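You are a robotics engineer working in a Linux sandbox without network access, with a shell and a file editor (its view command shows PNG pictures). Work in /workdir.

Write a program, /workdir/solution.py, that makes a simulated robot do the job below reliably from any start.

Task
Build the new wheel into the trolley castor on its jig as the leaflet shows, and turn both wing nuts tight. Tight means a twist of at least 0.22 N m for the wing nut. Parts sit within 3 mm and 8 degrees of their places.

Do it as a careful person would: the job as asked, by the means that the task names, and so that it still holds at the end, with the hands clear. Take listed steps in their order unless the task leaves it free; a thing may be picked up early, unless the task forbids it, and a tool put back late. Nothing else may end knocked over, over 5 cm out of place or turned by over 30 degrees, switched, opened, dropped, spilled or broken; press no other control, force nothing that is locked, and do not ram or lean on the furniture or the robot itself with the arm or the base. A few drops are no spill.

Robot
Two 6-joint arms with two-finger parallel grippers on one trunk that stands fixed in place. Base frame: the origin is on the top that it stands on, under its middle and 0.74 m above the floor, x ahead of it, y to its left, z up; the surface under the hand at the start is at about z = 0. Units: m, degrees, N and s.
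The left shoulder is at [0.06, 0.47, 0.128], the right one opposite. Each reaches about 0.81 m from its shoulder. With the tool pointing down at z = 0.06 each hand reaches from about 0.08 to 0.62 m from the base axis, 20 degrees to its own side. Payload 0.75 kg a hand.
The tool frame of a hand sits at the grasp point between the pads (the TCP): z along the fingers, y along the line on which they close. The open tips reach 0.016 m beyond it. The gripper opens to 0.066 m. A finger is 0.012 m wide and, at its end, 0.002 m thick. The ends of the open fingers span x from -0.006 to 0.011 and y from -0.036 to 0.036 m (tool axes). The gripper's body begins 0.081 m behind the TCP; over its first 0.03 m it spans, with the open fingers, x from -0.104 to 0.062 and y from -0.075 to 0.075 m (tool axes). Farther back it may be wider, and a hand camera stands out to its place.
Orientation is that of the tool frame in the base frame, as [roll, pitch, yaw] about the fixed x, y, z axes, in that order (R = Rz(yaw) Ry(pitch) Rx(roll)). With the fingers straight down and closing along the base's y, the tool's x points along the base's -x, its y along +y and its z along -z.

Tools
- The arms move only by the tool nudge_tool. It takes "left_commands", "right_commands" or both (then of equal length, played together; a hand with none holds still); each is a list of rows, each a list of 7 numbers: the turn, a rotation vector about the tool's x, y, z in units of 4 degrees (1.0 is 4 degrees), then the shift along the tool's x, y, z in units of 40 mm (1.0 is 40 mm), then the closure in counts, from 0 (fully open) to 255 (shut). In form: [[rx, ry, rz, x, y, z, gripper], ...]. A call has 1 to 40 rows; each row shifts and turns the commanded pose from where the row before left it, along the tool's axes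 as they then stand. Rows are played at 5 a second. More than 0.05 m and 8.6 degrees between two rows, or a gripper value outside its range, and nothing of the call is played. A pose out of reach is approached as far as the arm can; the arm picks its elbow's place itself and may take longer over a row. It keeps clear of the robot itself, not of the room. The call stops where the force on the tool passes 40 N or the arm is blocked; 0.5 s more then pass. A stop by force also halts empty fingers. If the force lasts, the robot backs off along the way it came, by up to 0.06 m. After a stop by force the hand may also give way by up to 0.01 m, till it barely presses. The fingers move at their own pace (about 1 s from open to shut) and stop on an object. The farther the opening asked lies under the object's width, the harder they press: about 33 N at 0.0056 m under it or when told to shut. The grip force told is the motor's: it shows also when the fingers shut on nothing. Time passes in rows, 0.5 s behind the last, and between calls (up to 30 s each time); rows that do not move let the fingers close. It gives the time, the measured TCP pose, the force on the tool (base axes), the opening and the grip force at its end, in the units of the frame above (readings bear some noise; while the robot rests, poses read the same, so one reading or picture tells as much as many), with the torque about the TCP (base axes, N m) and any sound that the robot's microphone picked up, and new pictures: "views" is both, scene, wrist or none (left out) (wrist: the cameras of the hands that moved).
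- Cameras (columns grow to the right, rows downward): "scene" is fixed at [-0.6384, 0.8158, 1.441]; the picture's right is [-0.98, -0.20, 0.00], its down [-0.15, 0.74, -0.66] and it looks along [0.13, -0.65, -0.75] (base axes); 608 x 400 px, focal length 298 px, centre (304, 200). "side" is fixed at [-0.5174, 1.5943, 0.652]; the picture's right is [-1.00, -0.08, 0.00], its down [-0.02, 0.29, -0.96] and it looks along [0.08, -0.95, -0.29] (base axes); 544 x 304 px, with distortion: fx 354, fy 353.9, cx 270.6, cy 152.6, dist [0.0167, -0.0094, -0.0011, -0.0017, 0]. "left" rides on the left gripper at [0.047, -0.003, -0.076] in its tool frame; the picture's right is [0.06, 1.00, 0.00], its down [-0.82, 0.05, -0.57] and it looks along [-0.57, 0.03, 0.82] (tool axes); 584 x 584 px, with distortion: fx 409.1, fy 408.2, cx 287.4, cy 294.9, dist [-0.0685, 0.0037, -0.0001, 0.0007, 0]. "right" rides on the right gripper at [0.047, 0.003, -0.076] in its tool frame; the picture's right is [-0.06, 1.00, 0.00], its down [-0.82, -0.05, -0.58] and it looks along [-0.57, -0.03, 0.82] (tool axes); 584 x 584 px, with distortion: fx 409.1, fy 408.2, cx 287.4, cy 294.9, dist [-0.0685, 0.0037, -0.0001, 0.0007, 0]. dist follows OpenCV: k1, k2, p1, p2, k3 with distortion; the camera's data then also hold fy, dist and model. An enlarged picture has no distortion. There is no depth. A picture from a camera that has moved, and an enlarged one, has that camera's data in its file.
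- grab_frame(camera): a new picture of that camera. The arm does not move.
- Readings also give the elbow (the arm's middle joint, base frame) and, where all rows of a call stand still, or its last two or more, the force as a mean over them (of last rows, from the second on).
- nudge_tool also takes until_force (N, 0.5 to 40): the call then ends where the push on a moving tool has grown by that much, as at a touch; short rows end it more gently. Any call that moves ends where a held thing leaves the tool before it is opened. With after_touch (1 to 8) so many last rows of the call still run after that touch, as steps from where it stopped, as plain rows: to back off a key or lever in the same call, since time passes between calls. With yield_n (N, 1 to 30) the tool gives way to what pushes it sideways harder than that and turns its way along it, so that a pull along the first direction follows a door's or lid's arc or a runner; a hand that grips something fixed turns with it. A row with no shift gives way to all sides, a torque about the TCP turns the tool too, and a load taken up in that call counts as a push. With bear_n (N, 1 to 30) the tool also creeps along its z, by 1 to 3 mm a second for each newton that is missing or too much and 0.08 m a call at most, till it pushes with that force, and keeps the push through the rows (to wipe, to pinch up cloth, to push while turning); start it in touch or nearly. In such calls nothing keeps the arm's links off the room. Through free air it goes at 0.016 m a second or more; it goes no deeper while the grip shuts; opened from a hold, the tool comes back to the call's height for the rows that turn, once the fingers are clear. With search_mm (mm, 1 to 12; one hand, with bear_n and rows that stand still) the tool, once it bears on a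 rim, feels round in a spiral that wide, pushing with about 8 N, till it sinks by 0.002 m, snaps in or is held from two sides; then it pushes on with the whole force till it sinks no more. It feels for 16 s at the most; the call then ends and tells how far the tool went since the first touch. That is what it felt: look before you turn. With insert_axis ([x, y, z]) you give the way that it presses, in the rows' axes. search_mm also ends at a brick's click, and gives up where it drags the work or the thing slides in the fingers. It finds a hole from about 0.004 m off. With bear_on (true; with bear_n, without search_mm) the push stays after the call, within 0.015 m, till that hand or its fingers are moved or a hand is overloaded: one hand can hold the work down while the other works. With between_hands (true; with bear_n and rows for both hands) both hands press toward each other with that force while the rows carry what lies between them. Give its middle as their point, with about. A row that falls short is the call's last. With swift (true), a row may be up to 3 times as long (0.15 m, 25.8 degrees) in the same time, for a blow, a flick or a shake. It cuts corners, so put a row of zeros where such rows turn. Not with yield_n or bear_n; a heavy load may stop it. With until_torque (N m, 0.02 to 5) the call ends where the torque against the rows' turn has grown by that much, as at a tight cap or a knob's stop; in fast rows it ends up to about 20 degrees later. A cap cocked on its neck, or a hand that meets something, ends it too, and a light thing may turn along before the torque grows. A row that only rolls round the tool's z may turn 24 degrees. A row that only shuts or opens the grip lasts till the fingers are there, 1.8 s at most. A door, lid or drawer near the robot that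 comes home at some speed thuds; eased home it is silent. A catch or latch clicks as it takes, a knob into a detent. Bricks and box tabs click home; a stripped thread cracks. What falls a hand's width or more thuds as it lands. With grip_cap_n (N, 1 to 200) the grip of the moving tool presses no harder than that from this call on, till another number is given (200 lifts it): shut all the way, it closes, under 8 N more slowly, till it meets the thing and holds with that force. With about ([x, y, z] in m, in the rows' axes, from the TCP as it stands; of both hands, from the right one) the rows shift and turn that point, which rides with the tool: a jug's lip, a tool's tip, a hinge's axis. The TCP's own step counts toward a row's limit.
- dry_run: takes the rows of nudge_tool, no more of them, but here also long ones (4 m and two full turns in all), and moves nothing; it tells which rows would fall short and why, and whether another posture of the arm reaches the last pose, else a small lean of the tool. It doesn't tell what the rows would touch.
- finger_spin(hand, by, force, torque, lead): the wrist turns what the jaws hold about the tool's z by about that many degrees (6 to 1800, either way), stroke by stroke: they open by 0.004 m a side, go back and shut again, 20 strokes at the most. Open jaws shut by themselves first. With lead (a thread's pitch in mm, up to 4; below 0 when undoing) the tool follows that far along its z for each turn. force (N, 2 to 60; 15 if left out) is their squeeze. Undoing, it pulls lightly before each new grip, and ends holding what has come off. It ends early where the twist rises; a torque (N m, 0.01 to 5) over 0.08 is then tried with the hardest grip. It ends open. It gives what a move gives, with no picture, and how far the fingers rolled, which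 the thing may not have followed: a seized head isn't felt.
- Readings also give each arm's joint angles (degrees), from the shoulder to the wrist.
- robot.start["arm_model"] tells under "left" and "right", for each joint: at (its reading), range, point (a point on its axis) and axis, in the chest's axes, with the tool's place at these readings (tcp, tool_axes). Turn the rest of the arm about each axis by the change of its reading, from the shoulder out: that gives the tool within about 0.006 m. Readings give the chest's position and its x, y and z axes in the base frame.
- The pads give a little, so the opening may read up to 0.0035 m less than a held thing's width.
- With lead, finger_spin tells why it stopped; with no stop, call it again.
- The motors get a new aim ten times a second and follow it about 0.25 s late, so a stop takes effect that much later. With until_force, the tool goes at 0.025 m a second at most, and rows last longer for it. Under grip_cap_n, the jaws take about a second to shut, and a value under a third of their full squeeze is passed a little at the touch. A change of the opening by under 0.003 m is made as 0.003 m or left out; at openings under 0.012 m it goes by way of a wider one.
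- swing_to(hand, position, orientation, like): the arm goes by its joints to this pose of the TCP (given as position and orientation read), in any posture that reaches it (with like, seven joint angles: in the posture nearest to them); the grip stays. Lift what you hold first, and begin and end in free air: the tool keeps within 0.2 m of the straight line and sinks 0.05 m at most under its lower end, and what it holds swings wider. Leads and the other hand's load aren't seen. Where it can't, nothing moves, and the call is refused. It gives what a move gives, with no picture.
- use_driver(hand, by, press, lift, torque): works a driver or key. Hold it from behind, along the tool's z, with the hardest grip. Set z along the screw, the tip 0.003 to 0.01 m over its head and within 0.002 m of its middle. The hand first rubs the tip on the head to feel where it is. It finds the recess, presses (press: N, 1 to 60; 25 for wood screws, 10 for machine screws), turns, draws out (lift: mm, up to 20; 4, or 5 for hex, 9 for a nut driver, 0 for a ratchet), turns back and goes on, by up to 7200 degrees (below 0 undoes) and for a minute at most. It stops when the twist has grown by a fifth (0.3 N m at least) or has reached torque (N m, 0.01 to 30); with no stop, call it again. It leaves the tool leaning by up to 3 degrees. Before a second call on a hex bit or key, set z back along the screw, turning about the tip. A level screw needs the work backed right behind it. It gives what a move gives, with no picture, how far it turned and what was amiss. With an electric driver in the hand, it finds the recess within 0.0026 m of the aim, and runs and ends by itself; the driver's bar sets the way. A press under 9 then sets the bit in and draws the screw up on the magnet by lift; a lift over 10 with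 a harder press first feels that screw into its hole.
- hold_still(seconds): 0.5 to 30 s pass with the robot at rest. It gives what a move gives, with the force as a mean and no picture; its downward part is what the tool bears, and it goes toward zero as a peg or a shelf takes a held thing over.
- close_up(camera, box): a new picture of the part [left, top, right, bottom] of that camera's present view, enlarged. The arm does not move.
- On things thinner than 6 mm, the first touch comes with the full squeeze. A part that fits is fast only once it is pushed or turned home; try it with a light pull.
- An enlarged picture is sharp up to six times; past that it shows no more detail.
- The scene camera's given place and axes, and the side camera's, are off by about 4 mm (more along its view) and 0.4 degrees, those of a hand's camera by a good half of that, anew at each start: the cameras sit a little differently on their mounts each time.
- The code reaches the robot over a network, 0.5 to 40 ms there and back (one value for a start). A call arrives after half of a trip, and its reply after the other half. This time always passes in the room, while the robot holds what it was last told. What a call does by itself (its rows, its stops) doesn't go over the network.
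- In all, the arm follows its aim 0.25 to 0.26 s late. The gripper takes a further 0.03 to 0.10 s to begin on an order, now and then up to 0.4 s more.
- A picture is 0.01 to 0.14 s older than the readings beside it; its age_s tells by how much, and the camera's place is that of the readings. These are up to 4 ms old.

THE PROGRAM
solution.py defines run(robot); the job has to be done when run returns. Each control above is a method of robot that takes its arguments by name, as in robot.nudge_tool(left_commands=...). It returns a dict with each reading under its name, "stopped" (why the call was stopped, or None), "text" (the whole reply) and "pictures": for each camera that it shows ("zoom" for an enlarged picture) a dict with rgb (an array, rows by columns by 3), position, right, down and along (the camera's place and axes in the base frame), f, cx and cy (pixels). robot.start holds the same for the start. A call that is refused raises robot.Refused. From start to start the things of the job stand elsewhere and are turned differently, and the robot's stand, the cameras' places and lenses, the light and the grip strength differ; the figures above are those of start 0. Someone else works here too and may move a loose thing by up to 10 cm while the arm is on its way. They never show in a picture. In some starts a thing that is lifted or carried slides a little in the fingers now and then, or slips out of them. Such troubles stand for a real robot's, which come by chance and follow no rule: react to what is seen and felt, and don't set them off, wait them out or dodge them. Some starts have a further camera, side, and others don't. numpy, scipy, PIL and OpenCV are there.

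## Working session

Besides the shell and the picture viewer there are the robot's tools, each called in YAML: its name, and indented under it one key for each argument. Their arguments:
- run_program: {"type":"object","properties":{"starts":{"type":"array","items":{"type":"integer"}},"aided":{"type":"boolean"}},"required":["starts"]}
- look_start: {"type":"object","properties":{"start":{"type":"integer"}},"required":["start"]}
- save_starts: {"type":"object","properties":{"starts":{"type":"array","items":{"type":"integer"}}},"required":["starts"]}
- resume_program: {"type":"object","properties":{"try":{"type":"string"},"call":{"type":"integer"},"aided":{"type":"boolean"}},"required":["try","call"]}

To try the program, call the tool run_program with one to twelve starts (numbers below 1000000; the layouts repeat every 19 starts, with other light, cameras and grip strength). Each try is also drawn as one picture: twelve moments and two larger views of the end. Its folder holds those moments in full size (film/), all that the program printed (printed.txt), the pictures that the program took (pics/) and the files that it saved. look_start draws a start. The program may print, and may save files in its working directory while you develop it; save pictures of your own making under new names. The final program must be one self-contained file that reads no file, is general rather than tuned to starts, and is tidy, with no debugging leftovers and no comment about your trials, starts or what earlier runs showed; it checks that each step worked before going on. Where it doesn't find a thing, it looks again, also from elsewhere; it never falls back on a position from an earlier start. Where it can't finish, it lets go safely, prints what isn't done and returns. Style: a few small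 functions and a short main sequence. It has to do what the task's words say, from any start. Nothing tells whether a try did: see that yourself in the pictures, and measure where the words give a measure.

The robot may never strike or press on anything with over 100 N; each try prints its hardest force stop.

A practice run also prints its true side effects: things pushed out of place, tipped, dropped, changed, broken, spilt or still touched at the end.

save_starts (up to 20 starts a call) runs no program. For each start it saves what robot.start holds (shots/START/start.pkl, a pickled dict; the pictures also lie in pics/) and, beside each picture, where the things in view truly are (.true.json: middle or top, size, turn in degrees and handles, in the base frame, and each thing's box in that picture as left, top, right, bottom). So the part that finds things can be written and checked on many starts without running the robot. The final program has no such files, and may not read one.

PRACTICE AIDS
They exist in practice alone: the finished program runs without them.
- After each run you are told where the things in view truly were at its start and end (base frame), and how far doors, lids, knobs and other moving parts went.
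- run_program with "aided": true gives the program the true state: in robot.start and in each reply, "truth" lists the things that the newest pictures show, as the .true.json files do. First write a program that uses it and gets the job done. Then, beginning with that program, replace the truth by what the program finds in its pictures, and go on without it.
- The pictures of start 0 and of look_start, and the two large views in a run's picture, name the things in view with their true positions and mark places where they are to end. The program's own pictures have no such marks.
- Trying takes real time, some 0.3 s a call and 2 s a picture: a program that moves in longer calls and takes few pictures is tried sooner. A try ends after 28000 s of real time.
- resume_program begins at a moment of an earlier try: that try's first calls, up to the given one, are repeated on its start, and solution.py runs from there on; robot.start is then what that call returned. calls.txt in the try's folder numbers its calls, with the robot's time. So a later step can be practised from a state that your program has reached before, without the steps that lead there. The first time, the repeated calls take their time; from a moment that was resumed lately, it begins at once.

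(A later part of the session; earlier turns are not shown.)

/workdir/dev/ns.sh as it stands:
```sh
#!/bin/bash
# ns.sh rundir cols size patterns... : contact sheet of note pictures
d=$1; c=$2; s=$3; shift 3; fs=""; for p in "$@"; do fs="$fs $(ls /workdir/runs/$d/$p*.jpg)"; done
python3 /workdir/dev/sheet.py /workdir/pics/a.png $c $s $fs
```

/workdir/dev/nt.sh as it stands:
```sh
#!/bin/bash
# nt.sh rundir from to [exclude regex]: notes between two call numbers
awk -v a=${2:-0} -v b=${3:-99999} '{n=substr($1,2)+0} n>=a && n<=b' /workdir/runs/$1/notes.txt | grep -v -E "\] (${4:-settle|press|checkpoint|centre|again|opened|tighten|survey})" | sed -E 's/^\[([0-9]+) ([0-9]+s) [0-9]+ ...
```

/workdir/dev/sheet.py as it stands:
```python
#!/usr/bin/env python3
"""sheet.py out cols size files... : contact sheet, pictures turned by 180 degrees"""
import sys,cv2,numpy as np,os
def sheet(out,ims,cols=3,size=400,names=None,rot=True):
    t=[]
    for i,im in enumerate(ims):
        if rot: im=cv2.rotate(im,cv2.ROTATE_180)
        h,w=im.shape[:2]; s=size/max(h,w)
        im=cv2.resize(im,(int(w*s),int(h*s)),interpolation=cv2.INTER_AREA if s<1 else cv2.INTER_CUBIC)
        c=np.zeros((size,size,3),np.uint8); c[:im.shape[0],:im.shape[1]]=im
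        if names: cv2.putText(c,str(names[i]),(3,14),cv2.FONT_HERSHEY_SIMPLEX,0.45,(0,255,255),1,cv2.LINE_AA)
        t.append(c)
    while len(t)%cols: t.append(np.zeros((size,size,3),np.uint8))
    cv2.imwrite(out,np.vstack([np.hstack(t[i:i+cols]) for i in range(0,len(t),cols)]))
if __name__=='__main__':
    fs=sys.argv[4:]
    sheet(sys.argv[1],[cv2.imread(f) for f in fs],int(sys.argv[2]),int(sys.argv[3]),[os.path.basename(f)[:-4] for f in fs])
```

```bash
cd /workdir; cat src/10_base.py src/40_arm.py
```

```text
from itertools import chain, product

import cv2
import numpy as np
from scipy.optimize import least_squares
from scipy.spatial.transform import Rotation

MM = 0.001
X, Y, UP = np.eye(3)
DOWN = np.diag([-1.0, 1.0, -1.0])


# ---------------------------------------------------------------- geometry

def turn(vector):
    """Rotation matrix of a rotation vector."""
    return cv2.Rodrigues(np.asarray(vector, float))[0]


def turn_of(matrix):
    """Rotation vector of a rotation matrix."""
    return Rotation.from_matrix(matrix).as_rotvec()


def about(axis, degrees):
    return turn(np.radians(degrees) * axis)


def unit(v):
    return v / np.maximum(np.linalg.norm(v, axis=-1, keepdims=True), 1e-12)


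def norm(v):
    return float(np.linalg.norm(v))


def heading(v):
    return float(np.degrees(np.arctan2(v[1], v[0])))


def wrap(degrees, period=360.0):
    return (degrees + period / 2) % period - period / 2


def align(a, b):
    """The least rotation that takes direction a to direction b."""
    axis = np.cross(a, b)
    return turn(unit(axis) * np.arctan2(norm(axis), a @ b))


class Pose:
    """A rigid transform; called with points, it carries them along."""

    def __init__(self, R=np.eye(3), t=(0, 0, 0)):
        self.R, self.t = np.array(R, float), np.array(t, float)

    def __call__(self, points):
        return np.asarray(points) @ self.R.T + self.t

    def __matmul__(self, other):
        return Pose(self.R @ other.R, self(other.t))

    def inverse(self):
        return Pose(self.R.T, -self.t @ self.R)

    def moved(self, shift):
        return Pose(self.R, self.t + shift)

    def nudged(self, step):
        return Pose(turn(step[3:]) @ self.R, self.t + step[:3])

    def step_to(self, other):
        return np.r_[other.t - self.t, turn_of(other.R @ self.R.T)]

    @property
    def axis(self):
        return self.R[:, 2]

    @property
    def yaw(self):
        return heading(self.R[:, 0])

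    @property
    def tilt(self):
        return float(np.degrees(np.arccos(np.clip(self.R[2, 2], -1, 1))))


def flat_pose(position, yaw=0.0):
    return Pose(about(UP, yaw), position)


def squared_up(matrix):
    u, _, v = np.linalg.svd(np.array(matrix, float))
    return u @ v


# ---------------------------------------------------------------- the arms

OPENING = 66.0 * MM
PAD = np.array([2.0, 0.0, 12.0]) * MM     # the middle of the pads' ends, in the tool frame
FINGER_END = 15.7 * MM


class Trouble(Exception):
    """A step did not work, but can be tried again."""


class InTheWay(Trouble):
    """The robot's own body bars a move."""


class Stuck(Exception):
    """The job cannot be finished."""


def finger_outline(opening):
    """The edges of both fingers, each with the finger on the same hand of its tangent."""
    edges = [((8.4, 0, 15.7), (-2.0, 0, 15.7), 8), ((-2.0, 0, 15.7), (-18.6, 4.6, -30), 24),
             ((13.0, 13.1, -10), (7.9, 2.1, 15.7), 20)]
    rows = []
    for side in (-1, 1):
        for a, b, count in edges:
            ends = [(np.array(end) + [0, opening / MM / 2, 0]) * [1, side, 1] for end in (a, b)]
            rows.append(line(*ends[::side], count + 2)[1:-1])
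    return lambda eye: np.vstack(rows)


def picture_camera(picture):
    axes = np.stack([picture["right"], picture["down"], picture["along"]], 1)
    return Pose(squared_up(axes), picture["position"])


class Arm:
    """One arm. Its poses are true ones: the joints' offsets and friction are allowed for here."""

    JOINTS = [0, 1, 3, 4, 5, 6]
    SOFTNESS = np.radians(1) / np.array([5.4, 5.4, 4.3, 2.2, 2.2, 0.3])     # a joint's give per N m

    def __init__(self, robot, name):
        self.robot, self.name = robot, name
        start = robot.start
        model, chest = start["arm_model"][name], np.array(start["chest position"])
        self.home_angles = np.radians(model["at"])[self.JOINTS]
        self.limits = np.radians(model["range"])[self.JOINTS]
        self.points = np.array(model["point"])[self.JOINTS] + chest
        self.axes = unit(np.array(model["axis"])[self.JOINTS])
        self.home = Pose(squared_up(np.transpose(model["tool_axes"])), model["tcp"] + chest)
        self.shoulder = self.points[1]
        self.side = np.sign(self.shoulder[1])
        self.offsets = np.zeros(6)      # true joint angles less read ones
        self.lag = np.zeros(6)          # commanded joint angles less read ones
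        self.closure = 0.0
        self.neutral = np.zeros(2)
        self.read(start)
        self.mount = self.tool.inverse() @ picture_camera(start["pictures"][name])

    # kinematics

    def chain(self, angles):
        """The tool's pose and its Jacobian."""
        R, t, points, axes = np.eye(3), np.zeros(3), [], []
        for point, axis, angle in zip(self.points, self.axes, angles - self.home_angles):
            points.append(R @ point + t)
            axes.append(R @ axis)
            R = R @ turn(axis * angle)
            t = points[-1] - R @ point
        pose = Pose(R, t) @ self.home
        return pose, np.vstack([np.cross(axes, pose.t - points).T, np.transpose(axes)])

    def solve(self, pose, angles):
        """The joint angles near the given ones for a pose, and by how much they miss it."""
        for _ in range(30):
            reached, jacobian = self.chain(angles)
            miss = reached.step_to(pose)
            if norm(miss) < 1e-5:
                break
            step = np.linalg.solve(jacobian.T @ jacobian + 1e-5 * np.eye(6), jacobian.T @ miss)
            angles = angles + step * min(1, 0.4 / np.abs(step).max())
        return angles, norm(miss)

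    def posture(self, pose):
        """The read joint angles for a true pose, or None where it is not well within reach."""
        outward = pose.t - 0.2 * pose.axis - self.shoulder
        if norm(outward) > 0.598:
            return None
        angles = np.radians([-self.side * heading(outward), 10, 80, 0, 85, 0])
        across = self.chain(angles)[0].R.T @ pose.R[:, 0]
        angles[5] = np.radians(heading(across)) * np.sign(self.axes[5] @ self.home.axis)
        angles, miss = self.solve(pose, angles)
        angles = np.radians(wrap(np.degrees(angles - self.offsets)))
        margin = np.radians([5, 4, 10, 70, 4, 4])
        inside = np.all(angles > self.limits[:, 0] + margin) and np.all(angles < self.limits[:, 1] - margin)
        return angles if miss < 1e-3 and inside and angles[4] > 0.25 else None

    def read(self, reply):
        self.reply = reply
        rotation = Rotation.from_euler("xyz", reply[f"{self.name}_orientation"], degrees=True).as_matrix()
        angles = np.radians(reply[f"{self.name}_joint angles"])[self.JOINTS]
        self.angles = self.solve(Pose(rotation, reply[f"{self.name}_position"]), angles)[0]
        self.opening = reply[f"{self.name}_grip_width"]
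        self.force = np.array(reply[f"{self.name}_contact_force"])
        self.torque = np.array(reply[f"{self.name}_wrist_torque"])

    @property
    def tool(self):
        return self.chain(self.angles + self.offsets)[0]

    @property
    def wrist(self):
        """The last joint's angle; it grows as the tool turns about its z."""
        return float(np.degrees(self.angles[5]) * np.sign(self.axes[5] @ self.home.axis))

    @property
    def holding(self):
        return self.closure > 250 and self.opening > 5 * MM

    def distance(self, point):
        return norm((point - self.shoulder)[:2])

    # motion

    def play(self, angles):
        """How far each joint's command has to lead for the joint to move at all."""
        return np.radians([0.15, 1.5 * self.distance(self.chain(angles)[0].t), 0.28, 0.1, 0.08, 0.03])

    def rows(self, path):
        """The rows that lead from the first of these joint angles through the others."""
        poses = [self.chain(angles)[0] for angles in path]
        steps = [a.inverse() @ b for a, b in zip(poses, poses[1:])]
        return [np.r_[np.degrees(turn_of(step.R)) / 4, step.t / 0.04, self.closure].tolist() for step in steps]

    def follow(self, path):
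        """Lead the joints through these read angles, a row for each."""
        origin, before, lag = self.angles, self.angles, self.lag
        commands = [before + lag]
        for angles in path:
            play = self.play(angles)
            lag = np.clip(lag + 20 * (angles - before), -play, play)
            commands.append(angles + lag)
            before = angles
        self.send(self.rows(commands))
        moved = self.angles - origin
        trailing = (np.abs(moved) > play + 0.003) & (len(path) < 3)
        lag = np.where(trailing, np.sign(moved) * play, np.clip(before + lag - self.angles, -play, play))
        self.lag = 0 * lag if self.reply["stopped"] else lag

    def send(self, rows, **options):
        rows = [[float(value) for value in row] for row in rows]
        self.read(self.robot.nudge_tool(**{f"{self.name}_commands": rows}, views="none", **options))
        if self.reply["stopped"]:  # dev
            note("STOPPED", why=self.reply["stopped"])  # dev

    def glide(self, pose, pace=30 * MM):
        """Go straight to a pose, by `pace` a row at the most. Tells whether nothing stopped the arm."""
        goal, start = self.posture(pose), self.tool
        if goal is None:
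            raise Trouble(f"the {self.name} arm cannot reach {pose.t.round(3)}")
        origin, swing = self.angles, np.degrees(np.abs(goal - self.angles))
        degrees = max(swing[0] + swing[5], swing[1:5].sum() / 2, swing[3:5].sum())
        count = max(norm(pose.t - start.t) / pace, degrees / 6)
        if count > 3:
            shares = np.linspace(0, 1, int(np.ceil(count * 1.3)) + 2)[1:]
            shares = shares - 0.3 * np.sin(2 * np.pi * shares) / (2 * np.pi)
        else:
            shares = np.linspace(0, 1, int(np.ceil(count + 1e-6)) + 1)[1:]
        path = []
        for share in shares:
            between = origin + share * (goal - origin) + self.offsets
            target = Pose(self.chain(between)[0].R, start.t + share * (pose.t - start.t))
            path.append(self.solve(target, between)[0] - self.offsets)
        for first in range(0, len(path), 40):
            piece = path[first:first + 40]
            self.follow(piece)
            if self.reply["stopped"]:
                return False
            short = norm(self.chain(piece[-1])[0].t - self.chain(self.angles)[0].t)
            if "would meet" in self.reply["text"] and short > 8 * MM:
                raise InTheWay(f"the {self.name} arm would meet the robot")
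        return True

    def raised(self, pose, point, rise):
        """The pose from which `settle` comes down by `rise` to a pose."""
        out = (pose(point) - self.shoulder) * [1, 1, 0]
        R = turn(0.75 * rise * np.cross(out, UP) / (out @ out)) @ pose.R
        return Pose(R, pose(point) + rise * UP - R @ point)

    def settle(self, pose, point=PAD, across=0.5 * MM, guided=-np.inf, stride=2.5 * MM, patience=3):
        """Bring a point of the tool over its place in a pose and down to it. Returns how far above it stays.

        Only the shoulder lowers it and only light joints steer it, so that a touch does not push it aside.
        It waits to be centred before it sinks to the height `guided`, and below that it is no longer steered.
        It gives up after `patience` strides without headway, where it presses hard, or where it is stopped.
        """
        stalls = rounds = 0
        while True:
            tool, jacobian = self.chain(self.angles + self.offsets)
            miss = np.r_[pose(point) - tool(point), tool.step_to(pose)[3:]]
            high, aside, over = -miss[2], norm(miss[:2]), tool(point)[2] - guided
            steered = over > 0
            there = high < 0.7 * MM or stalls >= patience
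            sinking = not there and not (steered and over < 9 * MM and aside > across + over / 20 and rounds < 6)
            rounds += not sinking
            note("settle", miss=miss, force=self.force)  # dev
            if there and (not steered or aside < across or rounds > 3) or self.force[2] > 17:
                return high
            miss *= (0.65 if aside < MM else 0.85) * steered
            miss[2] = -min(high, stride) * sinking
            jacobian[:3] += np.cross(jacobian[3:].T, tool.R @ point).T
            joints = [3, 4, 5] + [1] * bool(sinking) + [0] * bool(abs(miss[3:] @ jacobian[3:, 3]) > 0.009)
            weights = np.array([1, 1, 1 if sinking else 0, 0.01, 0.01, 0.01])
            step = np.zeros(6)
            step[joints] = np.linalg.lstsq(weights[:, None] * jacobian[:, joints], weights * miss, rcond=None)[0]
            self.follow([self.angles + step * min(1, 0.03 / max(np.abs(step).max(), 1e-9))])
            if self.reply["stopped"]:
                return self.tool(point)[2] - pose(point)[2]
            if sinking:
                stalls = stalls + 1 if self.tool(point)[2] - tool(point)[2] > 0.3 * miss[2] else 0

    def bear(self, pose, force):
        """Aim at a pose, with each joint's command leading by as much as it takes to bear a force there."""
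        give = self.SOFTNESS[:, None] * self.chain(self.angles)[1][:3].T
        goal = self.solve(pose, self.angles + self.offsets)[0] - self.offsets
        self.send(self.rows(np.linspace(self.angles - give @ self.force, goal - give @ force, 4)))
        self.lag = np.zeros(6)

    def ease(self):
        """Stop pressing down, without leaving the place."""
        for load in (16, 5):
            if self.force[2] > load + 5:
                self.bear(self.tool, load * UP)

    def spread(self, opening):
        """Let the fingers go to this opening during the next move."""
        self.closure = float(np.clip(255 * (1 - opening / OPENING), 0, 255))

    def grip(self, opening, **options):
        self.spread(opening)
        self.send([[0] * 6 + [self.closure]], **options)

    # sight

    def view_of(self, picture):
        view = View(picture, self.tool @ self.mount, self.neutral)
        view.hide_fingers(self.tool, self.opening)
        return view

    def look(self):
        return self.view_of(self.robot.grab_frame(camera=self.name)["pictures"][self.name])

    def look_closely(self, point, width):
        """An enlarged picture of what lies within `width` round a point."""
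        lens = self.robot.start["pictures"][self.name]
        local = (self.tool @ self.mount).inverse()(point)
        flat, size = local[:2] / local[2], min(lens["rgb"].shape[:2])
        middle = flat * (1 + lens["dist"][0] * (flat @ flat)) * lens["f"] + [lens["cx"], lens["cy"]]
        half = int(np.clip(width * lens["f"] / local[2], size / 6, size - 2) / 2)
        column, row = (int(value) for value in np.clip(middle, half, size - 1 - half))
        box = [column - half, row - half, column + half, row + half]
        return self.view_of(self.robot.close_up(camera=self.name, box=box)["pictures"]["zoom"])

    def find_mount(self):
        """Correct the camera's place on the hand by where it sees the fingers, and its colours by the table."""
        picture = self.robot.grab_frame(camera=self.name)["pictures"][self.name]
        view = self.view_of(picture)
        spots = plan_grid(self.tool.t * [1, 1, 0] + 0.1 * X, 0.2, 0.01).reshape(-1, 3)
        pixels = view.pixels(spots[view.shows(spots)])[:, None]
        self.neutral += [np.median(view.sample(colour, pixels)) for colour in (view.warmth, view.green)]
        view = View(picture, self.mount)
        darkness = -np.log(view.rgb.max(2) + 25) / 2
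        reaches, doubt = (6, 4, 2, 1, 0.5, 0.4), (3, 3, 3, 0.01, 0.01, 0.01)
        fingers = fit([view], finger_outline(self.opening), Pose(), reaches, doubt, [darkness])
        if fingers.support > 0.6:
            self.mount = fingers.inverse() @ self.mount
        return fingers.support > 0.6
```

```bash
cd /workdir; cat src/72_fit.py src/80_steps.py src/90_main.py; cat runs/035_start104/printed.txt | tail -30
```

```text
# ---------------------------------------------------------------- putting parts on the pins

FIRM, LIGHT = 30.0, 7.0     # N as read: the push on a part that fits snugly, and on one that only caught on an edge


def tip_outline(eye):
    return np.vstack([circle(3, 0), flanks(3.87, -7, -1.5, eye)])


def sight_tip(bench, view, x):
    """Correct the jig's place by where the tip of the pin next to `x` is seen. Tells whether it was seen."""
    def worth(pose):
        return pose.support * (pose.seen > 14) - 0.15 * (norm(pose.t - guess.t) > 2.2 * MM)

    tips = [bench.jig @ on_jig(pin, TIP) for pin in (AXLE, STUD) if abs(pin - x) <= HOLES]
    guess = min(tips, key=lambda tip: norm(tip.t - view.camera.t))
    starts = [match(view, tip_outline, [guess], half * MM, 0.15 * MM)[0] for half in (1.5, 4, 11)]
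    doubt = (2, 2, 0.02, 0.02, 0.02, 0.02)
    pose = max((fit([view], tip_outline, start, (0.5, 0.3, 0.2), doubt) for start in starts), key=worth)
    note("tip", view=view, outline=tip_outline, pose=pose, shift=pose.t - guess.t)  # dev
    if worth(pose) > 0.45:
        bench.jig = bench.jig.moved(pose.t - guess.t)
    return worth(pose) > 0.45


def aim(bench, arm, kind, held, x):
    """Look at a held part and at its pin in one picture. Returns its pose in the hand, and whether the pin shows."""
    tip, part = bench.pin(x), arm.tool @ held
    view = arm.look_closely((part.t + tip) / 2 if kind.radius < 0.02 else part.t, 2 * kind.radius + 38 * MM)
    part = follow_up(view, kind, part, 6 * MM)
    if part is None or not arm.holding:
        raise Trouble(f"the {kind.name} is not in the hand as it was")
    note("held", shift=held.step_to(arm.tool.inverse() @ part), support=part.support)  # dev
    if kind is not WHEEL:
        view.hide(kind.hull(part), 0.3 * MM)
    covered = kind is WHEEL and part(UP * kind.height)[2] > tip[2]
    return arm.tool.inverse() @ part, covered or sight_tip(bench, view, x)


def thread(bench, arm, kind, held, x, end):
    """Bring a held part's bore over its pin and down it, to the height `end` if it slides freely."""
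    def at(z):
        return bench.jig @ on_jig(x, z, yaw) @ held.inverse()

    pose = placing(bench, arm, kind, held, x)
    if pose is None:
        raise Trouble(f"the pin is out of reach with the {kind.name} held like this")
    yaw = (pose @ held).yaw - bench.jig.yaw
    aside = 0 * X
    for tries in range(5):
        travel(arm, sighting_pose(kind, at(TIP)).moved(aside))
        held, seen = aim(bench, arm, kind, held, x)
        if not seen:
            aside = 7 * MM * about(UP, outward(arm, arm.tool.t) + 180 + wrap(110 * tries + 70, 180)) @ X
            continue
        top = TIP
        if kind is WHEEL:
            go(arm, at(TIP + 8))
            arm.settle(at(TIP + 4), held.t, across=1.2 * MM)
            arm.glide(at(end + 22), 4 * MM)
            held, top = aim(bench, arm, kind, held, x)[0], end + 12
        go(arm, arm.raised(at(top - 3), held.t, 14 * MM), 8 * MM)
        high = arm.settle(at(end), held.t, guided=(top - 1.5) * MM, stride=2 * MM, patience=4)
        if not arm.holding:
            raise Trouble(f"the {kind.name} left the hand")
        if end + high / MM < top - (1.3 if kind is BEARING else 2.5):
            return
        rise(arm, at(TIP + 12).t[2], 8 * MM)
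    raise Trouble(f"the {kind.name} did not go onto its pin")


def press(bench, arm, kind, x, seat, high, push):
    """Push a part down its pin with the finger ends. Returns how far over the top of its place they stop.

    The push is kept straight, but where the part catches on the pin it is rocked to and fro.
    """
    def at(z):
        return Pose(start.R, bench.pin(x, seat) + UP * (kind.height + z) - start.R @ ends)

    ends, start = np.array([3 * MM, 0, FINGER_END]), arm.tool
    arm.spread(kind.rim)
    arm.glide(arm.raised(at(high), ends, 12 * MM), 6 * MM)
    left = high - 2 * MM + arm.settle(at(high - 2 * MM), ends, across=0.6 * MM, guided=at(high)(ends)[2], patience=2)
    stalls = 0
    for _ in range(60):
        load, before = arm.force[2], left
        rocking = (stalls > 0) * (6 + stalls / 2) * about(UP, 135 * stalls) @ X
        force = min(load, push) * UP + rocking if load > 12 or stalls else arm.force
        arm.bear(at(max(left - (4 if load < push - LIGHT else 2.5) * MM, -3.5 * MM)), force)
        left = arm.tool(ends)[2] - at(0)(ends)[2]
        stalled = before - left < 0.3 * MM
        stalls = stalls + (load > push) if stalled else 0
        note("press", left=left, miss=arm.tool.step_to(at(left)), force=arm.force)  # dev
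        if arm.reply["stopped"] or left < -2.5 * MM or stalled and left < min(1 + stalls, 2) * MM or stalls > 8:
            break
    arm.ease()
    rise(arm, start.t[2], 8 * MM)
    note("risen", miss=arm.tool.step_to(at(left)), force=arm.force)  # dev
    return left


def on_pin(bench, arm, kind, x, seat):
    """The pose in which a part is seen on its pin, or None."""
    arm.grip(OPENING)
    view = arm.look_closely(bench.pin(x, (seat + TIP) / 2) + kind.middle, 2 * kind.radius + 40 * MM)
    sight_tip(bench, view, x)
    yaws = range(0, 180, 10) if kind is NUT else (0,)
    poses = [bench.jig @ on_jig(x, z, yaw) for z in np.arange(seat - 1, TIP + 2) for yaw in yaws]
    for pin in (AXLE, STUD) if kind is not NUT else ():
        view.hide(bench.jig(np.vstack([circle(4, z, pin)[:, :3] for z in (seat + kind.height / MM, TIP)]) * MM), 0)
    sample("placed", view, kind, jig=bench.jig, x=x, seat=seat)  # dev
    step = kind.radius / 40
    best = match(view, kind.outline, poses, max(1.0 * MM, step), step)[:3] + poses[1:2]
    part = max((refine(view, kind, pose, 0.6, (0.5, 0.5, 3, 4, 4, 6)) for pose in best), key=merit)
    note("placed", view=view, kind=kind, pose=part, high=part.t[2] - seat * MM)  # dev
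    return part if merit(part) > (0.45 if kind is NUT else 0.6) else None


def push_home(bench, arm, kind, x, seat):
    """See to it that a part on a pin sits right down on its seat. Tells whether it is there at all."""
    for tries, push in enumerate([FIRM] * 5 if kind is BEARING else [LIGHT, LIGHT, FIRM, LIGHT, FIRM]):
        part = on_pin(bench, arm, kind, x, seat)
        high = part.t[2] - seat * MM if part else (TIP - seat) * MM
        if high < 1.2 * MM:
            return True
        left = press(bench, arm, kind, x, seat, high, push)
        if left < (1 + 0.3 * tries) * MM:
            return bool(part) or left > -1.0 * MM
    raise Stuck(f"the {kind.name} does not go down to its seat")


# ---------------------------------------------------------------- the job

# The leaflet's steps: the part, its place along the jig, and the height of its seat (mm).
LEAFLET = [(GUARD, AXLE, 24), (BEARING, AXLE, 30), (SPACER, AXLE, 37), (WHEEL, AXLE, 30), (BEARING, AXLE, 49),
           (GUARD, AXLE, 56), (PLATE, (AXLE + STUD) / 2, 62.5), (WASHER, AXLE, 65), (WASHER, STUD, 66),
           (NUT, AXLE, 67), (NUT, STUD, 68)]


def finish(bench, arm, kind, x, seat):
    """Seat or tighten a part that is thought to be on its pin. Tells whether it is there."""
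    return screw_down(bench, arm, x, seat) if kind is NUT else push_home(bench, arm, kind, x, seat)


def put_on(bench, arm, kind, held, x, seat):
    """Put a held part onto its pin and let go of it."""
    thread(bench, arm, kind, held, x, {WHEEL: seat, PLATE: seat, BEARING: TIP - 7, NUT: TIP - 8}.get(kind, TIP - 12))
    if kind is NUT:
        roll(arm, 130, 15, until_torque=0.15)
    else:
        let_go(arm, kind, (TIP + 30) * MM)


def empty_hands(bench, kind):
    """Set down what a hand still holds. Returns where, or else where that hand was."""
    for arm in bench.arms:
        if arm.holding:
            spot = free_spot(bench, [arm], kind.radius + 10 * MM)
            set_down(bench, arm, kind, in_hand(kind, hand_axes(0)), spot)
            return spot
    return bench.busy.tool.t * [1, 1, 0]


def check_jig(bench):
    """Sight the jig anew, for it stands loose."""
    arm = bench.arm_for(bench.jig.t)
    bench.use(arm)
    arm.spread(OPENING)
    for yaw, distance in ((0, 0.26), (-50, 0.3), (50, 0.3)):
        pose = viewpoint(arm, bench.jig.t, distance, hand_axes(outward(arm, bench.jig.t) + yaw))
        travel(arm, lifted(arm, pose, SAFE))
        seen = sight_jig(arm, bench.jig, bench.built)
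        note("jig", pose=seen, shift=seen and bench.jig.step_to(seen))  # dev
        if seen:
            shift = max(norm((seen((x * MM, 0, 0)) - bench.pin(x))[:2]) for x in (AXLE, STUD))
            if shift > 3 * MM or abs(wrap(seen.yaw - bench.jig.yaw)) > 1:
                bench.jig = flat_pose(seen.t * [1, 1, 0], seen.yaw)
            return


def is_on(bench, kind, x, seat):
    """Look whether a part that left the hand is on its pin, and if so finish with it."""
    arm = bench.arm_for(bench.pin(x))
    bench.use(arm)
    poses = [Pose(hand_axes(bench.jig.yaw + yaw), bench.pin(x, TIP + 35)) for yaw in (0, 180)]
    travel(arm, easiest(bench, arm, poses) or poses[0])
    return bool(on_pin(bench, arm, kind, x, seat)) and finish(bench, arm, kind, x, seat)


def build_in(bench, kind, x, seat):
    """Do one step of the leaflet, beginning anew after a mishap."""
    near = np.array([0.14, -0.26, 0] if kind is NUT else [0.27, 0.26 if kind in (GUARD, BEARING, SPACER) else -0.26, 0])
    brought = False
    for bench.attempt in range(10):
        try:
            if bench.attempt:
                bench.forget()
                near = empty_hands(bench, kind)
            if brought or kind is NUT:
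                check_jig(bench)
            if brought and is_on(bench, kind, x, seat):
                return
            brought = False
            arm, held = fetch(bench, kind, x, near)
            brought = True
            put_on(bench, arm, kind, held, x, seat)
            if finish(bench, arm, kind, x, seat):
                return
        except Trouble as trouble:
            print(f"Trying again: {trouble}")
            note("TROUBLE", why=str(trouble), at=bench.busy.tool.t)  # dev
    raise Stuck(f"the {kind.name} could not be built in")


def withdraw(bench, kind):
    """Let go safely and take the hands clear."""
    try:
        if bench.busy:
            empty_hands(bench, kind)
            park(bench.busy)
    except (Trouble, bench.robot.Refused) as trouble:
        print(f"The hands could not be taken clear: {trouble}")


def run(robot):
    robot = Logged(robot)  # dev
    bench = Bench(robot)
    kind = LEAFLET[0][0]
    try:
        bench.jig = get_bearings(bench.arms)
        for kind, x, seat in LEAFLET:
            note("=====", kind=kind); checkpoint(bench, step=len(bench.built))  # dev
            build_in(bench, kind, x, seat)
            bench.built.append((kind, on_jig(x, seat)))
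        print("The castor is built and both wing nuts are tight.")
    except (Trouble, Stuck, robot.Refused) as trouble:
        print(f"Stopped: {trouble}. Not built in:", ", ".join(step[0].name for step in LEAFLET[len(bench.built):]))
    withdraw(bench, kind)
Trying again: the right arm cannot reach [0.227 0.057 0.103]
Trying again: the washer is no longer where it was
Trying again: the washer is no longer where it was
Trying again: the washer is no longer where it was
Trying again: the washer is no longer where it was
Trying again: the washer is no longer where it was
Trying again: the washer is no longer where it was
Trying again: the washer is no longer where it was
Trying again: the washer is no longer where it was
Trying again: the washer is no longer where it was
Trying again: the washer is no longer where it was
Stopped: the washer could not be built in. Not built in: washer, wing nut, wing nut
```

```bash
cd /workdir; grep -n "=====" runs/035_start104/notes.txt; dev/nt.sh 035_start104 360 700 | head -120; ls runs/035_start104 | grep -v "^n\|^s" 
```

```text
2:[36 81s 157] ===== thread guard 
40:[75 118s 242] ===== bearing 
104:[146 190s 447] ===== brass spacer 
135:[180 224s 527] ===== wheel 
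173:[222 268s 636] ===== bearing 
228:[286 336s 852] ===== thread guard 
263:[324 376s 947] ===== side plate 
300:[365 429s 1076] ===== washer 
379:[465 548s 1421] ===== washer 
365 tip n044 shift=[-0.18,0.53,-0.0] at=[230.7,-15.9,82.0] tilt=0.0 sup=0.84/31
365 placed plate n045 high=-0.1 at=[228.6,18.7,62.4] tilt=1.1 sup=0.92/108
365 ===== washer 
369 identify washer at=[220.0,-237.2,16.6] tilt=0.8 sup=1.00/79
369 inspect washer n046 at=[220.0,-237.2,16.6] tilt=0.8 sup=1.00/79
369 hindrance mm=0
369 grip arm=right ready=True lean=0.0
373 free washer n047 at=[220.4,-237.1,16.0] tilt=0.0 sup=0.97/77
381 gripped opening=20.3 force=27.8
386 free washer n048 at=[229.4,70.6,83.7] tilt=1.2 sup=0.95/56
386 held shift=[-0.13,-0.07,0.0,-0.0,0.0,0.15] support=0.95
386 tip n049 shift=[0.37,-0.65,-0.0] at=[226.2,53.3,82.0] tilt=0.0 sup=0.89/33
404 free washer n050 at=[229.8,71.5,96.1] tilt=12.9 sup=0.72/42
404 held shift=[-1.57,-0.02,-0.93,2.33,-12.6,-0.04] support=0.72
404 tip n051 shift=[0.06,0.34,-0.0] at=[226.3,53.6,82.0] tilt=0.0 sup=0.86/32
404 TROUBLE why=the right arm cannot reach [0.227 0.057 0.103] at=[229.98,73.09,106.49]
407 spot at=[48.0,-208.0,0.0] room=60.73
424 jig shift=[-1.12,-0.32,1.23,-0.52,0.65,-0.14] at=[229.3,-6.5,1.2] tilt=0.8 sup=0.94/116
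429 tip n053 shift=[-0.3,-0.33,-0.0] at=[226.0,53.3,82.0] tilt=0.0 sup=1.00/37
429 placed washer n054 high=-0.97 at=[226.1,53.2,64.0] tilt=2.6 sup=0.19/12
434 identify washer at=[216.3,-182.6,16.0] tilt=0.3 sup=1.00/79
434 inspect washer n055 at=[216.3,-182.6,16.0] tilt=0.3 sup=1.00/79
434 hindrance mm=0
434 grip arm=right ready=True lean=0.0
438 free washer n056 at=[215.9,-182.3,15.5] tilt=0.0 sup=0.96/76
447 gripped opening=20.0 force=27.5
452 free washer n057 at=[228.0,72.4,92.0] tilt=0.5 sup=0.95/56
452 held shift=[-0.35,-0.01,-0.34,-0.0,0.0,0.05] support=0.95
452 tip n058 shift=[0.22,0.4,-0.0] at=[226.2,53.7,82.0] tilt=0.0 sup=0.89/33
465 tip n059 shift=[-0.19,-0.1,0.0] at=[226.0,53.6,82.0] tilt=0.0 sup=1.00/37
465 placed washer n060 high=0.74 at=[226.1,53.1,65.7] tilt=1.1 sup=0.93/62
465 ===== washer 
473 identify washer at=[203.1,-256.3,-2.3] tilt=40.2 sup=0.80/63
473 inspect washer n063 at=[203.1,-256.3,-2.3] tilt=40.2 sup=0.80/63
474 hindrance mm=0
474 grip arm=right ready=False lean=14.21
477 spot at=[100.0,-192.0,0.0] room=88.0
480 free washer n065 at=[198.1,-258.5,7.8] tilt=43.2 sup=0.18/14
480 TROUBLE why=the washer is no longer where it was at=[204.54,-247.47,30.25]
484 identify washer at=[209.1,-267.4,-6.7] tilt=43.5 sup=0.43/34
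484 inspect washer n066
488 identify washer at=[203.6,-262.3,-2.2] tilt=39.8 sup=0.81/64
488 inspect washer n067 at=[203.6,-262.3,-2.2] tilt=39.8 sup=0.81/64
489 hindrance mm=0
489 grip arm=right ready=False lean=13.75
492 spot at=[116.0,-152.0,0.0] room=70.36
495 free washer n069 at=[200.7,-261.4,1.5] tilt=39.8 sup=0.23/18
495 TROUBLE why=the washer is no longer where it was at=[205.95,-253.06,33.92]
500 identify washer at=[206.5,-268.3,0.7] tilt=45.8 sup=0.42/33
500 inspect washer n070
504 identify washer at=[202.6,-261.7,-2.6] tilt=39.5 sup=0.82/65
504 inspect washer n071 at=[202.6,-261.7,-2.6] tilt=39.5 sup=0.82/65
505 hindrance mm=0
505 grip arm=right ready=False lean=13.53
508 spot at=[116.0,-156.0,0.0] room=70.36
511 free washer n073 at=[197.9,-257.8,0.8] tilt=39.5 sup=0.19/15
511 TROUBLE why=the washer is no longer where it was at=[203.68,-252.03,30.15]
515 identify washer at=[208.7,-266.9,-7.8] tilt=52.6 sup=0.46/36
515 inspect washer n074
519 identify washer at=[202.5,-261.7,-2.2] tilt=39.7 sup=0.82/65
519 inspect washer n075 at=[202.5,-261.7,-2.2] tilt=39.7 sup=0.82/65
520 hindrance mm=0
520 grip arm=right ready=False lean=13.7
523 spot at=[112.0,-156.0,0.0] room=71.16
526 free washer n077 at=[201.6,-261.0,2.0] tilt=37.5 sup=0.33/26
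526 TROUBLE why=the washer is no longer where it was at=[203.36,-254.24,25.51]
530 identify washer at=[207.0,-273.4,-1.1] tilt=48.7 sup=0.39/31
530 inspect washer n078
534 identify washer at=[205.3,-265.7,-1.9] tilt=39.8 sup=0.82/65
534 inspect washer n079 at=[205.3,-265.7,-1.9] tilt=39.8 sup=0.82/65
535 hindrance mm=0
535 grip arm=right ready=False lean=13.81
538 spot at=[116.0,-156.0,0.0] room=71.94
541 free washer n081 at=[201.9,-266.7,-1.6] tilt=42.4 sup=0.25/20
541 TROUBLE why=the washer is no longer where it was at=[207.6,-257.41,30.73]
545 identify washer at=[210.1,-273.0,-6.5] tilt=53.8 sup=0.46/36
545 inspect washer n082
549 identify washer at=[204.9,-267.3,-2.4] tilt=39.7 sup=0.84/66
549 inspect washer n083 at=[204.9,-267.3,-2.4] tilt=39.7 sup=0.84/66
550 hindrance mm=0
550 grip arm=right ready=False lean=13.71
553 spot at=[116.0,-156.0,0.0] room=71.94
556 free washer n085 at=[200.1,-263.5,6.4] tilt=42.2 sup=0.19/15
556 TROUBLE why=the washer is no longer where it was at=[207.29,-257.4,30.4]
560 identify washer at=[205.7,-276.8,-3.0] tilt=48.3 sup=0.42/33
560 inspect washer n086
564 identify washer at=[204.2,-269.3,-3.1] tilt=39.3 sup=0.82/65
564 inspect washer n087 at=[204.2,-269.3,-3.1] tilt=39.3 sup=0.82/65
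565 hindrance mm=0
565 grip arm=right ready=False lean=13.32
568 spot at=[116.0,-152.0,0.0] room=70.36
571 free washer n089 at=[199.5,-265.7,-0.8] tilt=39.3 sup=0.20/16
571 TROUBLE why=the washer is no longer where it was at=[206.77,-260.36,30.1]
575 identify washer at=[205.3,-276.3,-1.9] tilt=48.5 sup=0.42/33
575 inspect washer n090
579 identify washer at=[202.9,-268.9,-2.7] tilt=39.6 sup=0.81/64
579 inspect washer n091 at=[202.9,-268.9,-2.7] tilt=39.6 sup=0.81/64
580 hindrance mm=0
580 grip arm=right ready=False lean=13.58
583 spot at=[116.0,-152.0,0.0] room=70.36
586 free washer n093 at=[197.7,-265.0,-0.2] tilt=39.6 sup=0.19/15
586 TROUBLE why=the washer is no longer where it was at=[206.5,-259.57,29.85]
590 identify washer at=[200.8,-280.1,4.7] tilt=49.5 sup=0.43/34
590 inspect washer n094
594 identify washer at=[202.1,-270.9,-2.6] tilt=39.6 sup=0.80/63
594 inspect washer n095 at=[202.1,-270.9,-2.6] tilt=39.6 sup=0.80/63
595 hindrance mm=0
595 grip arm=right ready=False lean=13.65
598 spot at=[116.0,-152.0,0.0] room=70.36
601 free washer n097 at=[196.9,-266.5,-3.1] tilt=39.6 sup=0.24/19
601 TROUBLE why=the washer is no longer where it was at=[205.75,-262.43,30.42]
605 identify washer at=[199.2,-281.3,5.7] tilt=49.8 sup=0.43/34
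605 inspect washer n098
609 identify washer at=[202.7,-269.7,-2.0] tilt=61.6 sup=0.75/59
609 inspect washer n099 at=[202.7,-269.7,-2.0] tilt=61.6 sup=0.75/59
609 hindrance mm=0
609 grip arm=right ready=False lean=87.57
612 spot at=[116.0,-152.0,0.0] room=70.36
615 free washer n101 at=[200.2,-265.6,2.6] tilt=61.6 sup=0.28/22
615 TROUBLE why=the washer is no longer where it was at=[208.01,-263.55,30.23]
calls.txt
film
film.png
log.pkl
pics
printed.txt
```

```bash
cd /workdir; cat src/60_find.py
```

```text
# ---------------------------------------------------------------- finding parts

CELL = 4 * MM
TABLE = plan_grid(np.array([0.2, 0.0, 0.0]), 0.68, CELL)[110:240]
CORNERS = ((25, 75, -80), (-25, 75, -80), (-102, 22, -93), (-114, 22, -116), (62, 10, -72), (22, 30, -30))
BODY = np.array([(x, side * y, z) for side in (-1, 1) for x, y, z in CORNERS]) * MM     # the hand, in the tool frame


class Bench:
    """The arms, and what they know of the table."""

    def __init__(self, robot):
        self.robot = robot
        self.arms = [Arm(robot, "left"), Arm(robot, "right")]
        self.jig = None
        self.built = []         # the parts on the jig, with their poses in its frame
        self.busy = None        # the arm that is not parked
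        self.left = None        # where the part of the present step was left lying
        self.misses = []        # the tool poses in which a grip failed
        self.attempt = 0        # how often the present step has been begun anew
        self.forget()

    def forget(self):
        self.views = []         # wide pictures of the table
        self.room = np.zeros(TABLE.shape[:2], np.float32)       # how far bare table extends round each cell

    def remember(self, view):
        warmth, green = (np.abs(cv2.GaussianBlur(colour, (0, 0), 2)) for colour in (view.warmth, view.green))
        bare = view.sample((warmth < 0.075) * (green < 0.06) * view.free, view.pixels(TABLE))
        self.room = cv2.distanceTransform(bare | (self.room > 0), cv2.DIST_L2, 5) * CELL
        self.views.append(view)

    def room_at(self, point):
        cell = np.round((point - TABLE[0, 0])[:2] / CELL).astype(int)
        return self.room[tuple(np.clip(cell, 0, np.array(self.room.shape) - 1))]

    def relief(self, points):
        """How high the jig and what is built on it stand at these points."""
        x, y, _ = self.jig.inverse()(np.reshape(points, (-1, 3))).T / MM
        blocks = JIG_BLOCKS + PLATE_BLOCKS * any(kind is PLATE for kind, _ in self.built)
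        tops = [top * MM * ((x > x0) & (x < x1) & (y > y0) & (y < y1)) for x0, x1, y0, y1, top in blocks]
        tops += [(pose.t[2] + kind.height) * (np.hypot(x * MM - pose.t[0], y * MM) < kind.radius)
                 for kind, pose in self.built if kind is not PLATE]
        return np.max(tops, 0)

    def may_lie_loose(self, kind, point):
        """Whether a part with its middle at a point would neither sit on a pin nor float over the jig."""
        pinned = kind is not PLATE and any(norm((point - self.pin(x))[:2]) < 8 * MM for x in (AXLE, STUD))
        ground = np.percentile(self.relief(plan_grid(point, kind.radius, kind.radius / 4)), 80)
        return not pinned and (ground == 0 or point[2] < ground + kind.radius + 6 * MM)

    def use(self, arm):
        if self.busy not in (None, arm):
            park(self.busy)
        self.busy = arm

    def pin(self, x, z=TIP):
        return self.jig((x * MM, 0, z * MM))

    def arm_for(self, point, goal=None):
        """The arm nearest to a point, or of those that reach it the one nearest to a goal."""
        able = [arm for arm in self.arms if arm.distance(point) < 0.555]
        if able and goal is not None:
            return min(able, key=lambda arm: arm.distance(goal))
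        return min(self.arms, key=lambda arm: arm.distance(point))


def elbow_room(arm, pose):
    """How far the hand's body stays from the axes of the trunk and of its own shoulder."""
    return min(np.linalg.norm((pose(BODY) - column)[:, :2], axis=1).min() for column in (0 * UP, arm.shoulder))


def clears_robot(arm, pose):
    """Whether the robot lets the arm come down to a pose, with a little to spare."""
    if elbow_room(arm, pose) > 0.15:
        return True
    column = min((0 * UP, arm.shoulder), key=lambda column: norm(column - pose.t))
    pose = pose.moved(6 * MM * unit((column - pose.t) * [1, 1, 0]))
    start, above, there = (arm.posture(step) for step in (lifted(arm, arm.tool, SAFE), lifted(arm, pose, SAFE), pose))
    if above is None or there is None:
        return False
    rows = arm.rows([arm.angles, *np.linspace(arm.angles if start is None else start, above, 5), there])
    return "meet" not in arm.robot.dry_run(**{f"{arm.name}_commands": rows})["text"]


def awkwardness(bench, arm, pose):
    """The cost of a pose: for a wound-up wrist, and for the hand's body near robot, leaflet, jig or boards."""
    angles, body, room = arm.posture(pose), pose(BODY), elbow_room(arm, pose)
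    if angles is None or room < 0.05 or body[:, 2].min() < 8 * MM:
        return np.inf
    bare = np.array([bench.room_at(point) for point in body])
    leaflet = max((body[:, 0] - 0.4 * body[:, 2] - np.maximum(np.abs(body[:, 1]) - 0.4, bare)).max() - 0.33, 0)
    jig = np.all(np.abs(bench.jig.inverse()(body)) < [0.12, 0.06, 0.09], axis=1).sum()
    boards = np.sum((body[:, 2] < 24 * MM) & (bare < 12 * MM))
    return 0.15 * angles[5] ** 2 + 0.3 * angles[3] ** 2 + 60 * leaflet + 60 * max(0.1 - room, 0) + 2 * (jig + boards)


def easiest(bench, arm, poses, cost=lambda pose: 0):
    """The pose of least cost, or None where none is in reach."""
    costs = [awkwardness(bench, arm, pose) + cost(pose) for pose in poses]
    return next((poses[i] for i in np.argsort(costs) if np.isfinite(costs[i]) and clears_robot(arm, poses[i])), None)


def survey(bench, near):
    """Take wide pictures of the table, the nearest to a point first."""
    aside = 0.03 * (bench.attempt > 0) * about(UP, 137 * bench.attempt) @ X
    spots = [aside + (x, side * y, 0.01) for side in (1, -1)
             for x, y in ((0.27, 0.26), (0.33, 0.39), (0.34, 0.15), (0.15, 0.15), (0.14, 0.31), (0.30, 0.04),
                          (0.17, 0.03), (0.05, 0.22), (0.30, 0.54))]
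    spots.sort(key=lambda spot: norm(spot - near))
    for spot in [near] + [spot for spot in spots if norm(spot - near) > 0.04]:
        arm = bench.arm_for(spot)
        pose = viewpoint(arm, spot * [1, 1, 0], 0.3, hand_axes(outward(arm, spot), 12), 20)
        if arm.posture(pose) is not None:
            bench.use(arm)
            if not arm.holding:
                arm.spread(OPENING)
            travel(arm, pose)
            view = arm.look()
            bench.remember(view)
            note("survey", view=view, spot=spot)  # dev
            yield view


def leaflet_share(view, point, radius):
    """How much of what lies round a point at the table's back has not the colour of table or wood."""
    if point[0] < 0.34:
        return 0
    ring = point + np.vstack([circle(radius / MM + gap, 0, count=24)[:, :3] for gap in (8, 16, 24)]) * MM
    ring = ring[view.shows(ring)]
    return np.mean(view.sample(view.warmth, view.pixels(ring)[:, None]) < -0.1) if len(ring) >= 12 else 1


def candidates(bench, view, kind):
    """The middles of what may be loose parts of a kind in a wide picture, each with its promise."""
    hide_built(view, bench.jig, bench.built)
    found = []
    for point in blobs(view, kind, bench.jig):
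        paper = leaflet_share(view, point, kind.radius)
        on_robot = point[0] < -0.06 or norm(point) < 0.07 or min(arm.distance(point) for arm in bench.arms) < 0.11
        pose = None if on_robot or paper > 0.5 else recognise(view, kind, point, 0.3 * kind.radius + 5 * MM)
        if pose and promise(kind, pose) > 0.44 + 0.6 * paper:
            found.append((promise(kind, pose), pose(kind.middle)))
    return found


def hide_twin(bench, view, kind):
    """Leave out the part that was built in last, if it is of the same kind."""
    hide_built(view, bench.jig, [part for part in bench.built[-1:] if part[0] is kind])


def strays(bench, kind, x):
    """Candidates for a part that fell onto the jig, round a place along it. Likely ones go before those in store."""
    middle = bench.pin(x, 40)
    arm = bench.arm_for(middle)
    bench.use(arm)
    arm.spread(OPENING)
    axes = hand_axes(outward(arm, middle) + wrap(50 * bench.attempt - 50, 130), 18)
    travel(arm, lifted(arm, viewpoint(arm, middle, 0.22, axes, 20), SAFE))
    view = arm.look_closely(middle, 0.17)
    hide_twin(bench, view, kind)
    sample("strays", view, kind, middle=middle)  # dev
    poses = []
    for spot in plan_grid(middle, 0.064, 0.032).reshape(-1, 3):
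        tops = bench.relief(plan_grid(spot, 0.016, 0.004))
        for low, high in ((5, 27), (27, 52), (52, 70)):
            level = tops[(tops > low * MM) & (tops < high * MM)]
            if len(level):
                poses.append(recognise(view, kind, np.r_[spot[:2], np.median(level) + kind.height / 2], 18 * MM))
    found = [(promise(kind, pose), pose(kind.middle)) for pose in poses if pose]
    note("strays", view=view, best=[(round(s, 2), (p * 1e3).round().tolist()) for s, p in sorted(found, key=lambda f: -f[0])[:5]])  # dev
    return [(support + 0.5 * (support > 0.58), point) for support, point in found
            if support > 0.44 and bench.may_lie_loose(kind, point)]


def inspect(bench, arm, kind, point, aside):
    """Look closely at where a part's middle may be, with the hand turned about `aside` from its present way.

    Returns the arm, its picture and the part's pose, or None.
    """
    bench.use(arm)
    highest = bench.relief(plan_grid(point, 0.056, 0.004)).max()
    height = max(kind.height / 2 + 48 * MM + 0.7 * kind.radius, highest + 32 * MM - point[2])
    turns = [hand_axes(outward(arm, point) - arm.side * yaw, pitch) for yaw in range(10, 360, 30) for pitch in (0, 20)]
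    pose = easiest(bench, arm, [Pose(R, point - height * R[:, 2]) for R in turns],
                   lambda pose: abs(abs(wrap(pose.yaw - arm.tool.yaw)) - aside) / 100 + (180 - pose.tilt) / 5)
    if pose is None:
        return None
    arm.spread(OPENING)
    travel(arm, pose)
    view = arm.look_closely(point, 2 * kind.radius + 55 * MM)
    hide_twin(bench, view, kind)
    sample("inspect", view, kind, point=point)  # dev
    part = identify(view, kind, point)
    note("inspect", view=view, kind=kind, pose=part)  # dev
    return (arm, view, part) if part and bench.may_lie_loose(kind, part(kind.middle)) else None


def leads(bench, kind, near):
    """Lists of candidates: where the part was left and from the pictures at hand, then from each new picture."""
    left = [] if bench.left is None else [(2, bench.left)] * 2
    yield left + [found for view in bench.views for found in candidates(bench, view, kind)]
    for looks, view in enumerate(survey(bench, near)):
        found = candidates(bench, view, kind)
        if bench.attempt and looks == (0 if norm(near - bench.jig.t) < 0.14 else 4):
            found += strays(bench, kind, AXLE) + strays(bench, kind, 50)
        yield found


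def find(bench, kind, near, goal):
    """Find a loose part, beginning near a point.

    What a new picture shows at a place that was inspected in vain gets a second look, from another side.
    """
    tried, pool = [], []
    for looks, more in enumerate(leads(bench, kind, near)):
        pool = sorted(pool + more, key=lambda found: found[0])
        while pool and pool[-1][0] > 0.59 - 0.05 * looks:
            support, point = pool.pop()
            before = sum(norm((point - other)[:2]) < 8 * MM for other in tried)
            if before < (2 if support > 0.55 else 1):
                tried.append(point)
                found = inspect(bench, bench.arm_for(point, goal), kind, point, 75 * before)
                if found:
                    return found
    bench.left = None
    raise Trouble(f"no {kind.name} was found")


def free_spot(bench, arms, room):
    """A place of bare table within easy reach of the given arms."""
    near = np.array([0.18, 0.0, 0.0]) if len(arms) > 1 else np.array([0.12, 0.18 * arms[0].side, 0.0])
    reaches = np.array([np.linalg.norm((TABLE - arm.shoulder)[..., :2], axis=2) for arm in arms])
    usable = (reaches.max(0) < (0.545 if len(arms) > 1 else 0.47)) & (reaches.min(0) > 0.26)
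    usable &= (np.abs(TABLE[..., 0] - 0.19) < 0.15) & (np.linalg.norm(TABLE, axis=2) > 0.11)
    strain = 0.5 * np.maximum(reaches.max(0) - 0.42, 0) + 0.05 * np.linalg.norm(TABLE - near, axis=2)
    strain += (len(arms) == 1) * np.maximum(0.2 - np.linalg.norm(TABLE, axis=2), 0)
    for looks, _ in enumerate(chain([None], survey(bench, near))):
        wanted = room + max(30 - 10 * looks, 0) * MM
        worth = np.where(usable & (bench.room > wanted), np.minimum(bench.room, room + 50 * MM) - strain, -np.inf)
        if np.isfinite(worth.max()):
            note("spot", at=TABLE.reshape(-1, 3)[worth.argmax()], room=float(bench.room.ravel()[worth.argmax()]))  # dev
            return TABLE.reshape(-1, 3)[worth.argmax()]
    raise Trouble("no free place on the table was found")
```

```bash
cd /workdir; dev/ns.sh 035_start104 4 400 n050 n052 n055 n061 n062 n063 n065 n066 n067 n099 n101 n100; dev/nt.sh 035_start104 386 430 "xxx" | head -70
```

```text
386 free washer n048 at=[229.4,70.6,83.7] tilt=1.2 sup=0.95/56
386 held shift=[-0.13,-0.07,0.0,-0.0,0.0,0.15] support=0.95
386 tip n049 shift=[0.37,-0.65,-0.0] at=[226.2,53.3,82.0] tilt=0.0 sup=0.89/33
387 settle miss=[0.62,-0.71,-23.35,-1.12,0.3,0.04] force=[3.5,12.5,1.2]
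388 settle miss=[0.62,-0.31,-20.45,-1.12,0.3,0.06] force=[1.1,2.2,2.6]
389 settle miss=[0.03,1.55,-17.78,-0.37,0.43,0.06] force=[-2.5,-8.8,-1.1]
390 settle miss=[-0.01,1.52,-17.81,-0.44,0.13,0.15] force=[-1.1,-1.9,2.9]
391 settle miss=[-0.59,0.16,-17.57,-0.82,0.32,-0.14] force=[-2.1,-5.3,1.7]
392 settle miss=[-0.59,-0.04,-17.57,-0.82,0.32,-0.14] force=[-2.4,-6.9,3.8]
393 settle miss=[-0.71,-0.65,-17.26,-0.92,0.35,-0.14] force=[-1.8,-4.0,6.0]
394 settle miss=[-0.77,-0.54,-16.58,-0.84,0.23,0.06] force=[-2.7,-9.0,3.2]
395 settle miss=[-0.76,-0.54,-16.58,-0.83,0.23,0.16] force=[-1.0,-2.6,4.2]
396 settle miss=[-0.65,-0.1,-16.19,-0.64,0.18,0.15] force=[-2.6,-8.4,2.0]
397 settle miss=[-0.58,-0.04,-16.14,-0.75,-0.21,-0.06] force=[-2.3,-7.2,5.4]
398 settle miss=[-0.58,-0.04,-15.94,-0.75,-0.21,-0.06] force=[0.7,-0.1,8.7]
404 free washer n050 at=[229.8,71.5,96.1] tilt=12.9 sup=0.72/42
404 held shift=[-1.57,-0.02,-0.93,2.33,-12.6,-0.04] support=0.72
404 tip n051 shift=[0.06,0.34,-0.0] at=[226.3,53.6,82.0] tilt=0.0 sup=0.86/32
404 TROUBLE why=the right arm cannot reach [0.227 0.057 0.103] at=[229.98,73.09,106.49]
407 survey n052 spot=[120.0,-180.0,0.0]
407 spot at=[48.0,-208.0,0.0] room=60.73
410 settle miss=[2.09,-0.95,-14.86,-2.73,0.01,0.03] force=[0.4,0.7,1.9]
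411 settle miss=[1.26,-1.25,-13.05,-2.74,0.02,0.14] force=[-0.2,0.3,2.3]
412 settle miss=[1.1,-1.46,-10.35,-2.74,0.03,0.15] force=[-0.1,1.5,2.3]
413 settle miss=[0.8,-0.74,-7.58,-2.2,0.08,0.16] force=[-0.8,0.1,1.8]
414 settle miss=[1.05,-1.44,-5.57,-2.2,0.09,0.17] force=[0.1,-1.4,1.2]
415 settle miss=[0.85,-1.43,-4.68,-2.1,0.07,0.28] force=[0.9,-1.2,7.2]
416 settle miss=[0.61,-2.38,-3.46,-2.33,0.04,0.28] force=[0.9,-0.3,7.5]
417 settle miss=[0.6,-2.45,-3.27,-2.2,0.11,0.38] force=[0.7,-4.3,14.2]
418 settle miss=[0.6,-2.55,-3.27,-2.2,0.11,0.38] force=[-0.2,-5.0,20.5]
420 opened force=[0.9,-2.1,-0.6] z=16.59
424 jig shift=[-1.12,-0.32,1.23,-0.52,0.65,-0.14] at=[229.3,-6.5,1.2] tilt=0.8 sup=0.94/116
429 tip n053 shift=[-0.3,-0.33,-0.0] at=[226.0,53.3,82.0] tilt=0.0 sup=1.00/37
429 placed washer n054 high=-0.97 at=[226.1,53.2,64.0] tilt=2.6 sup=0.19/12
```

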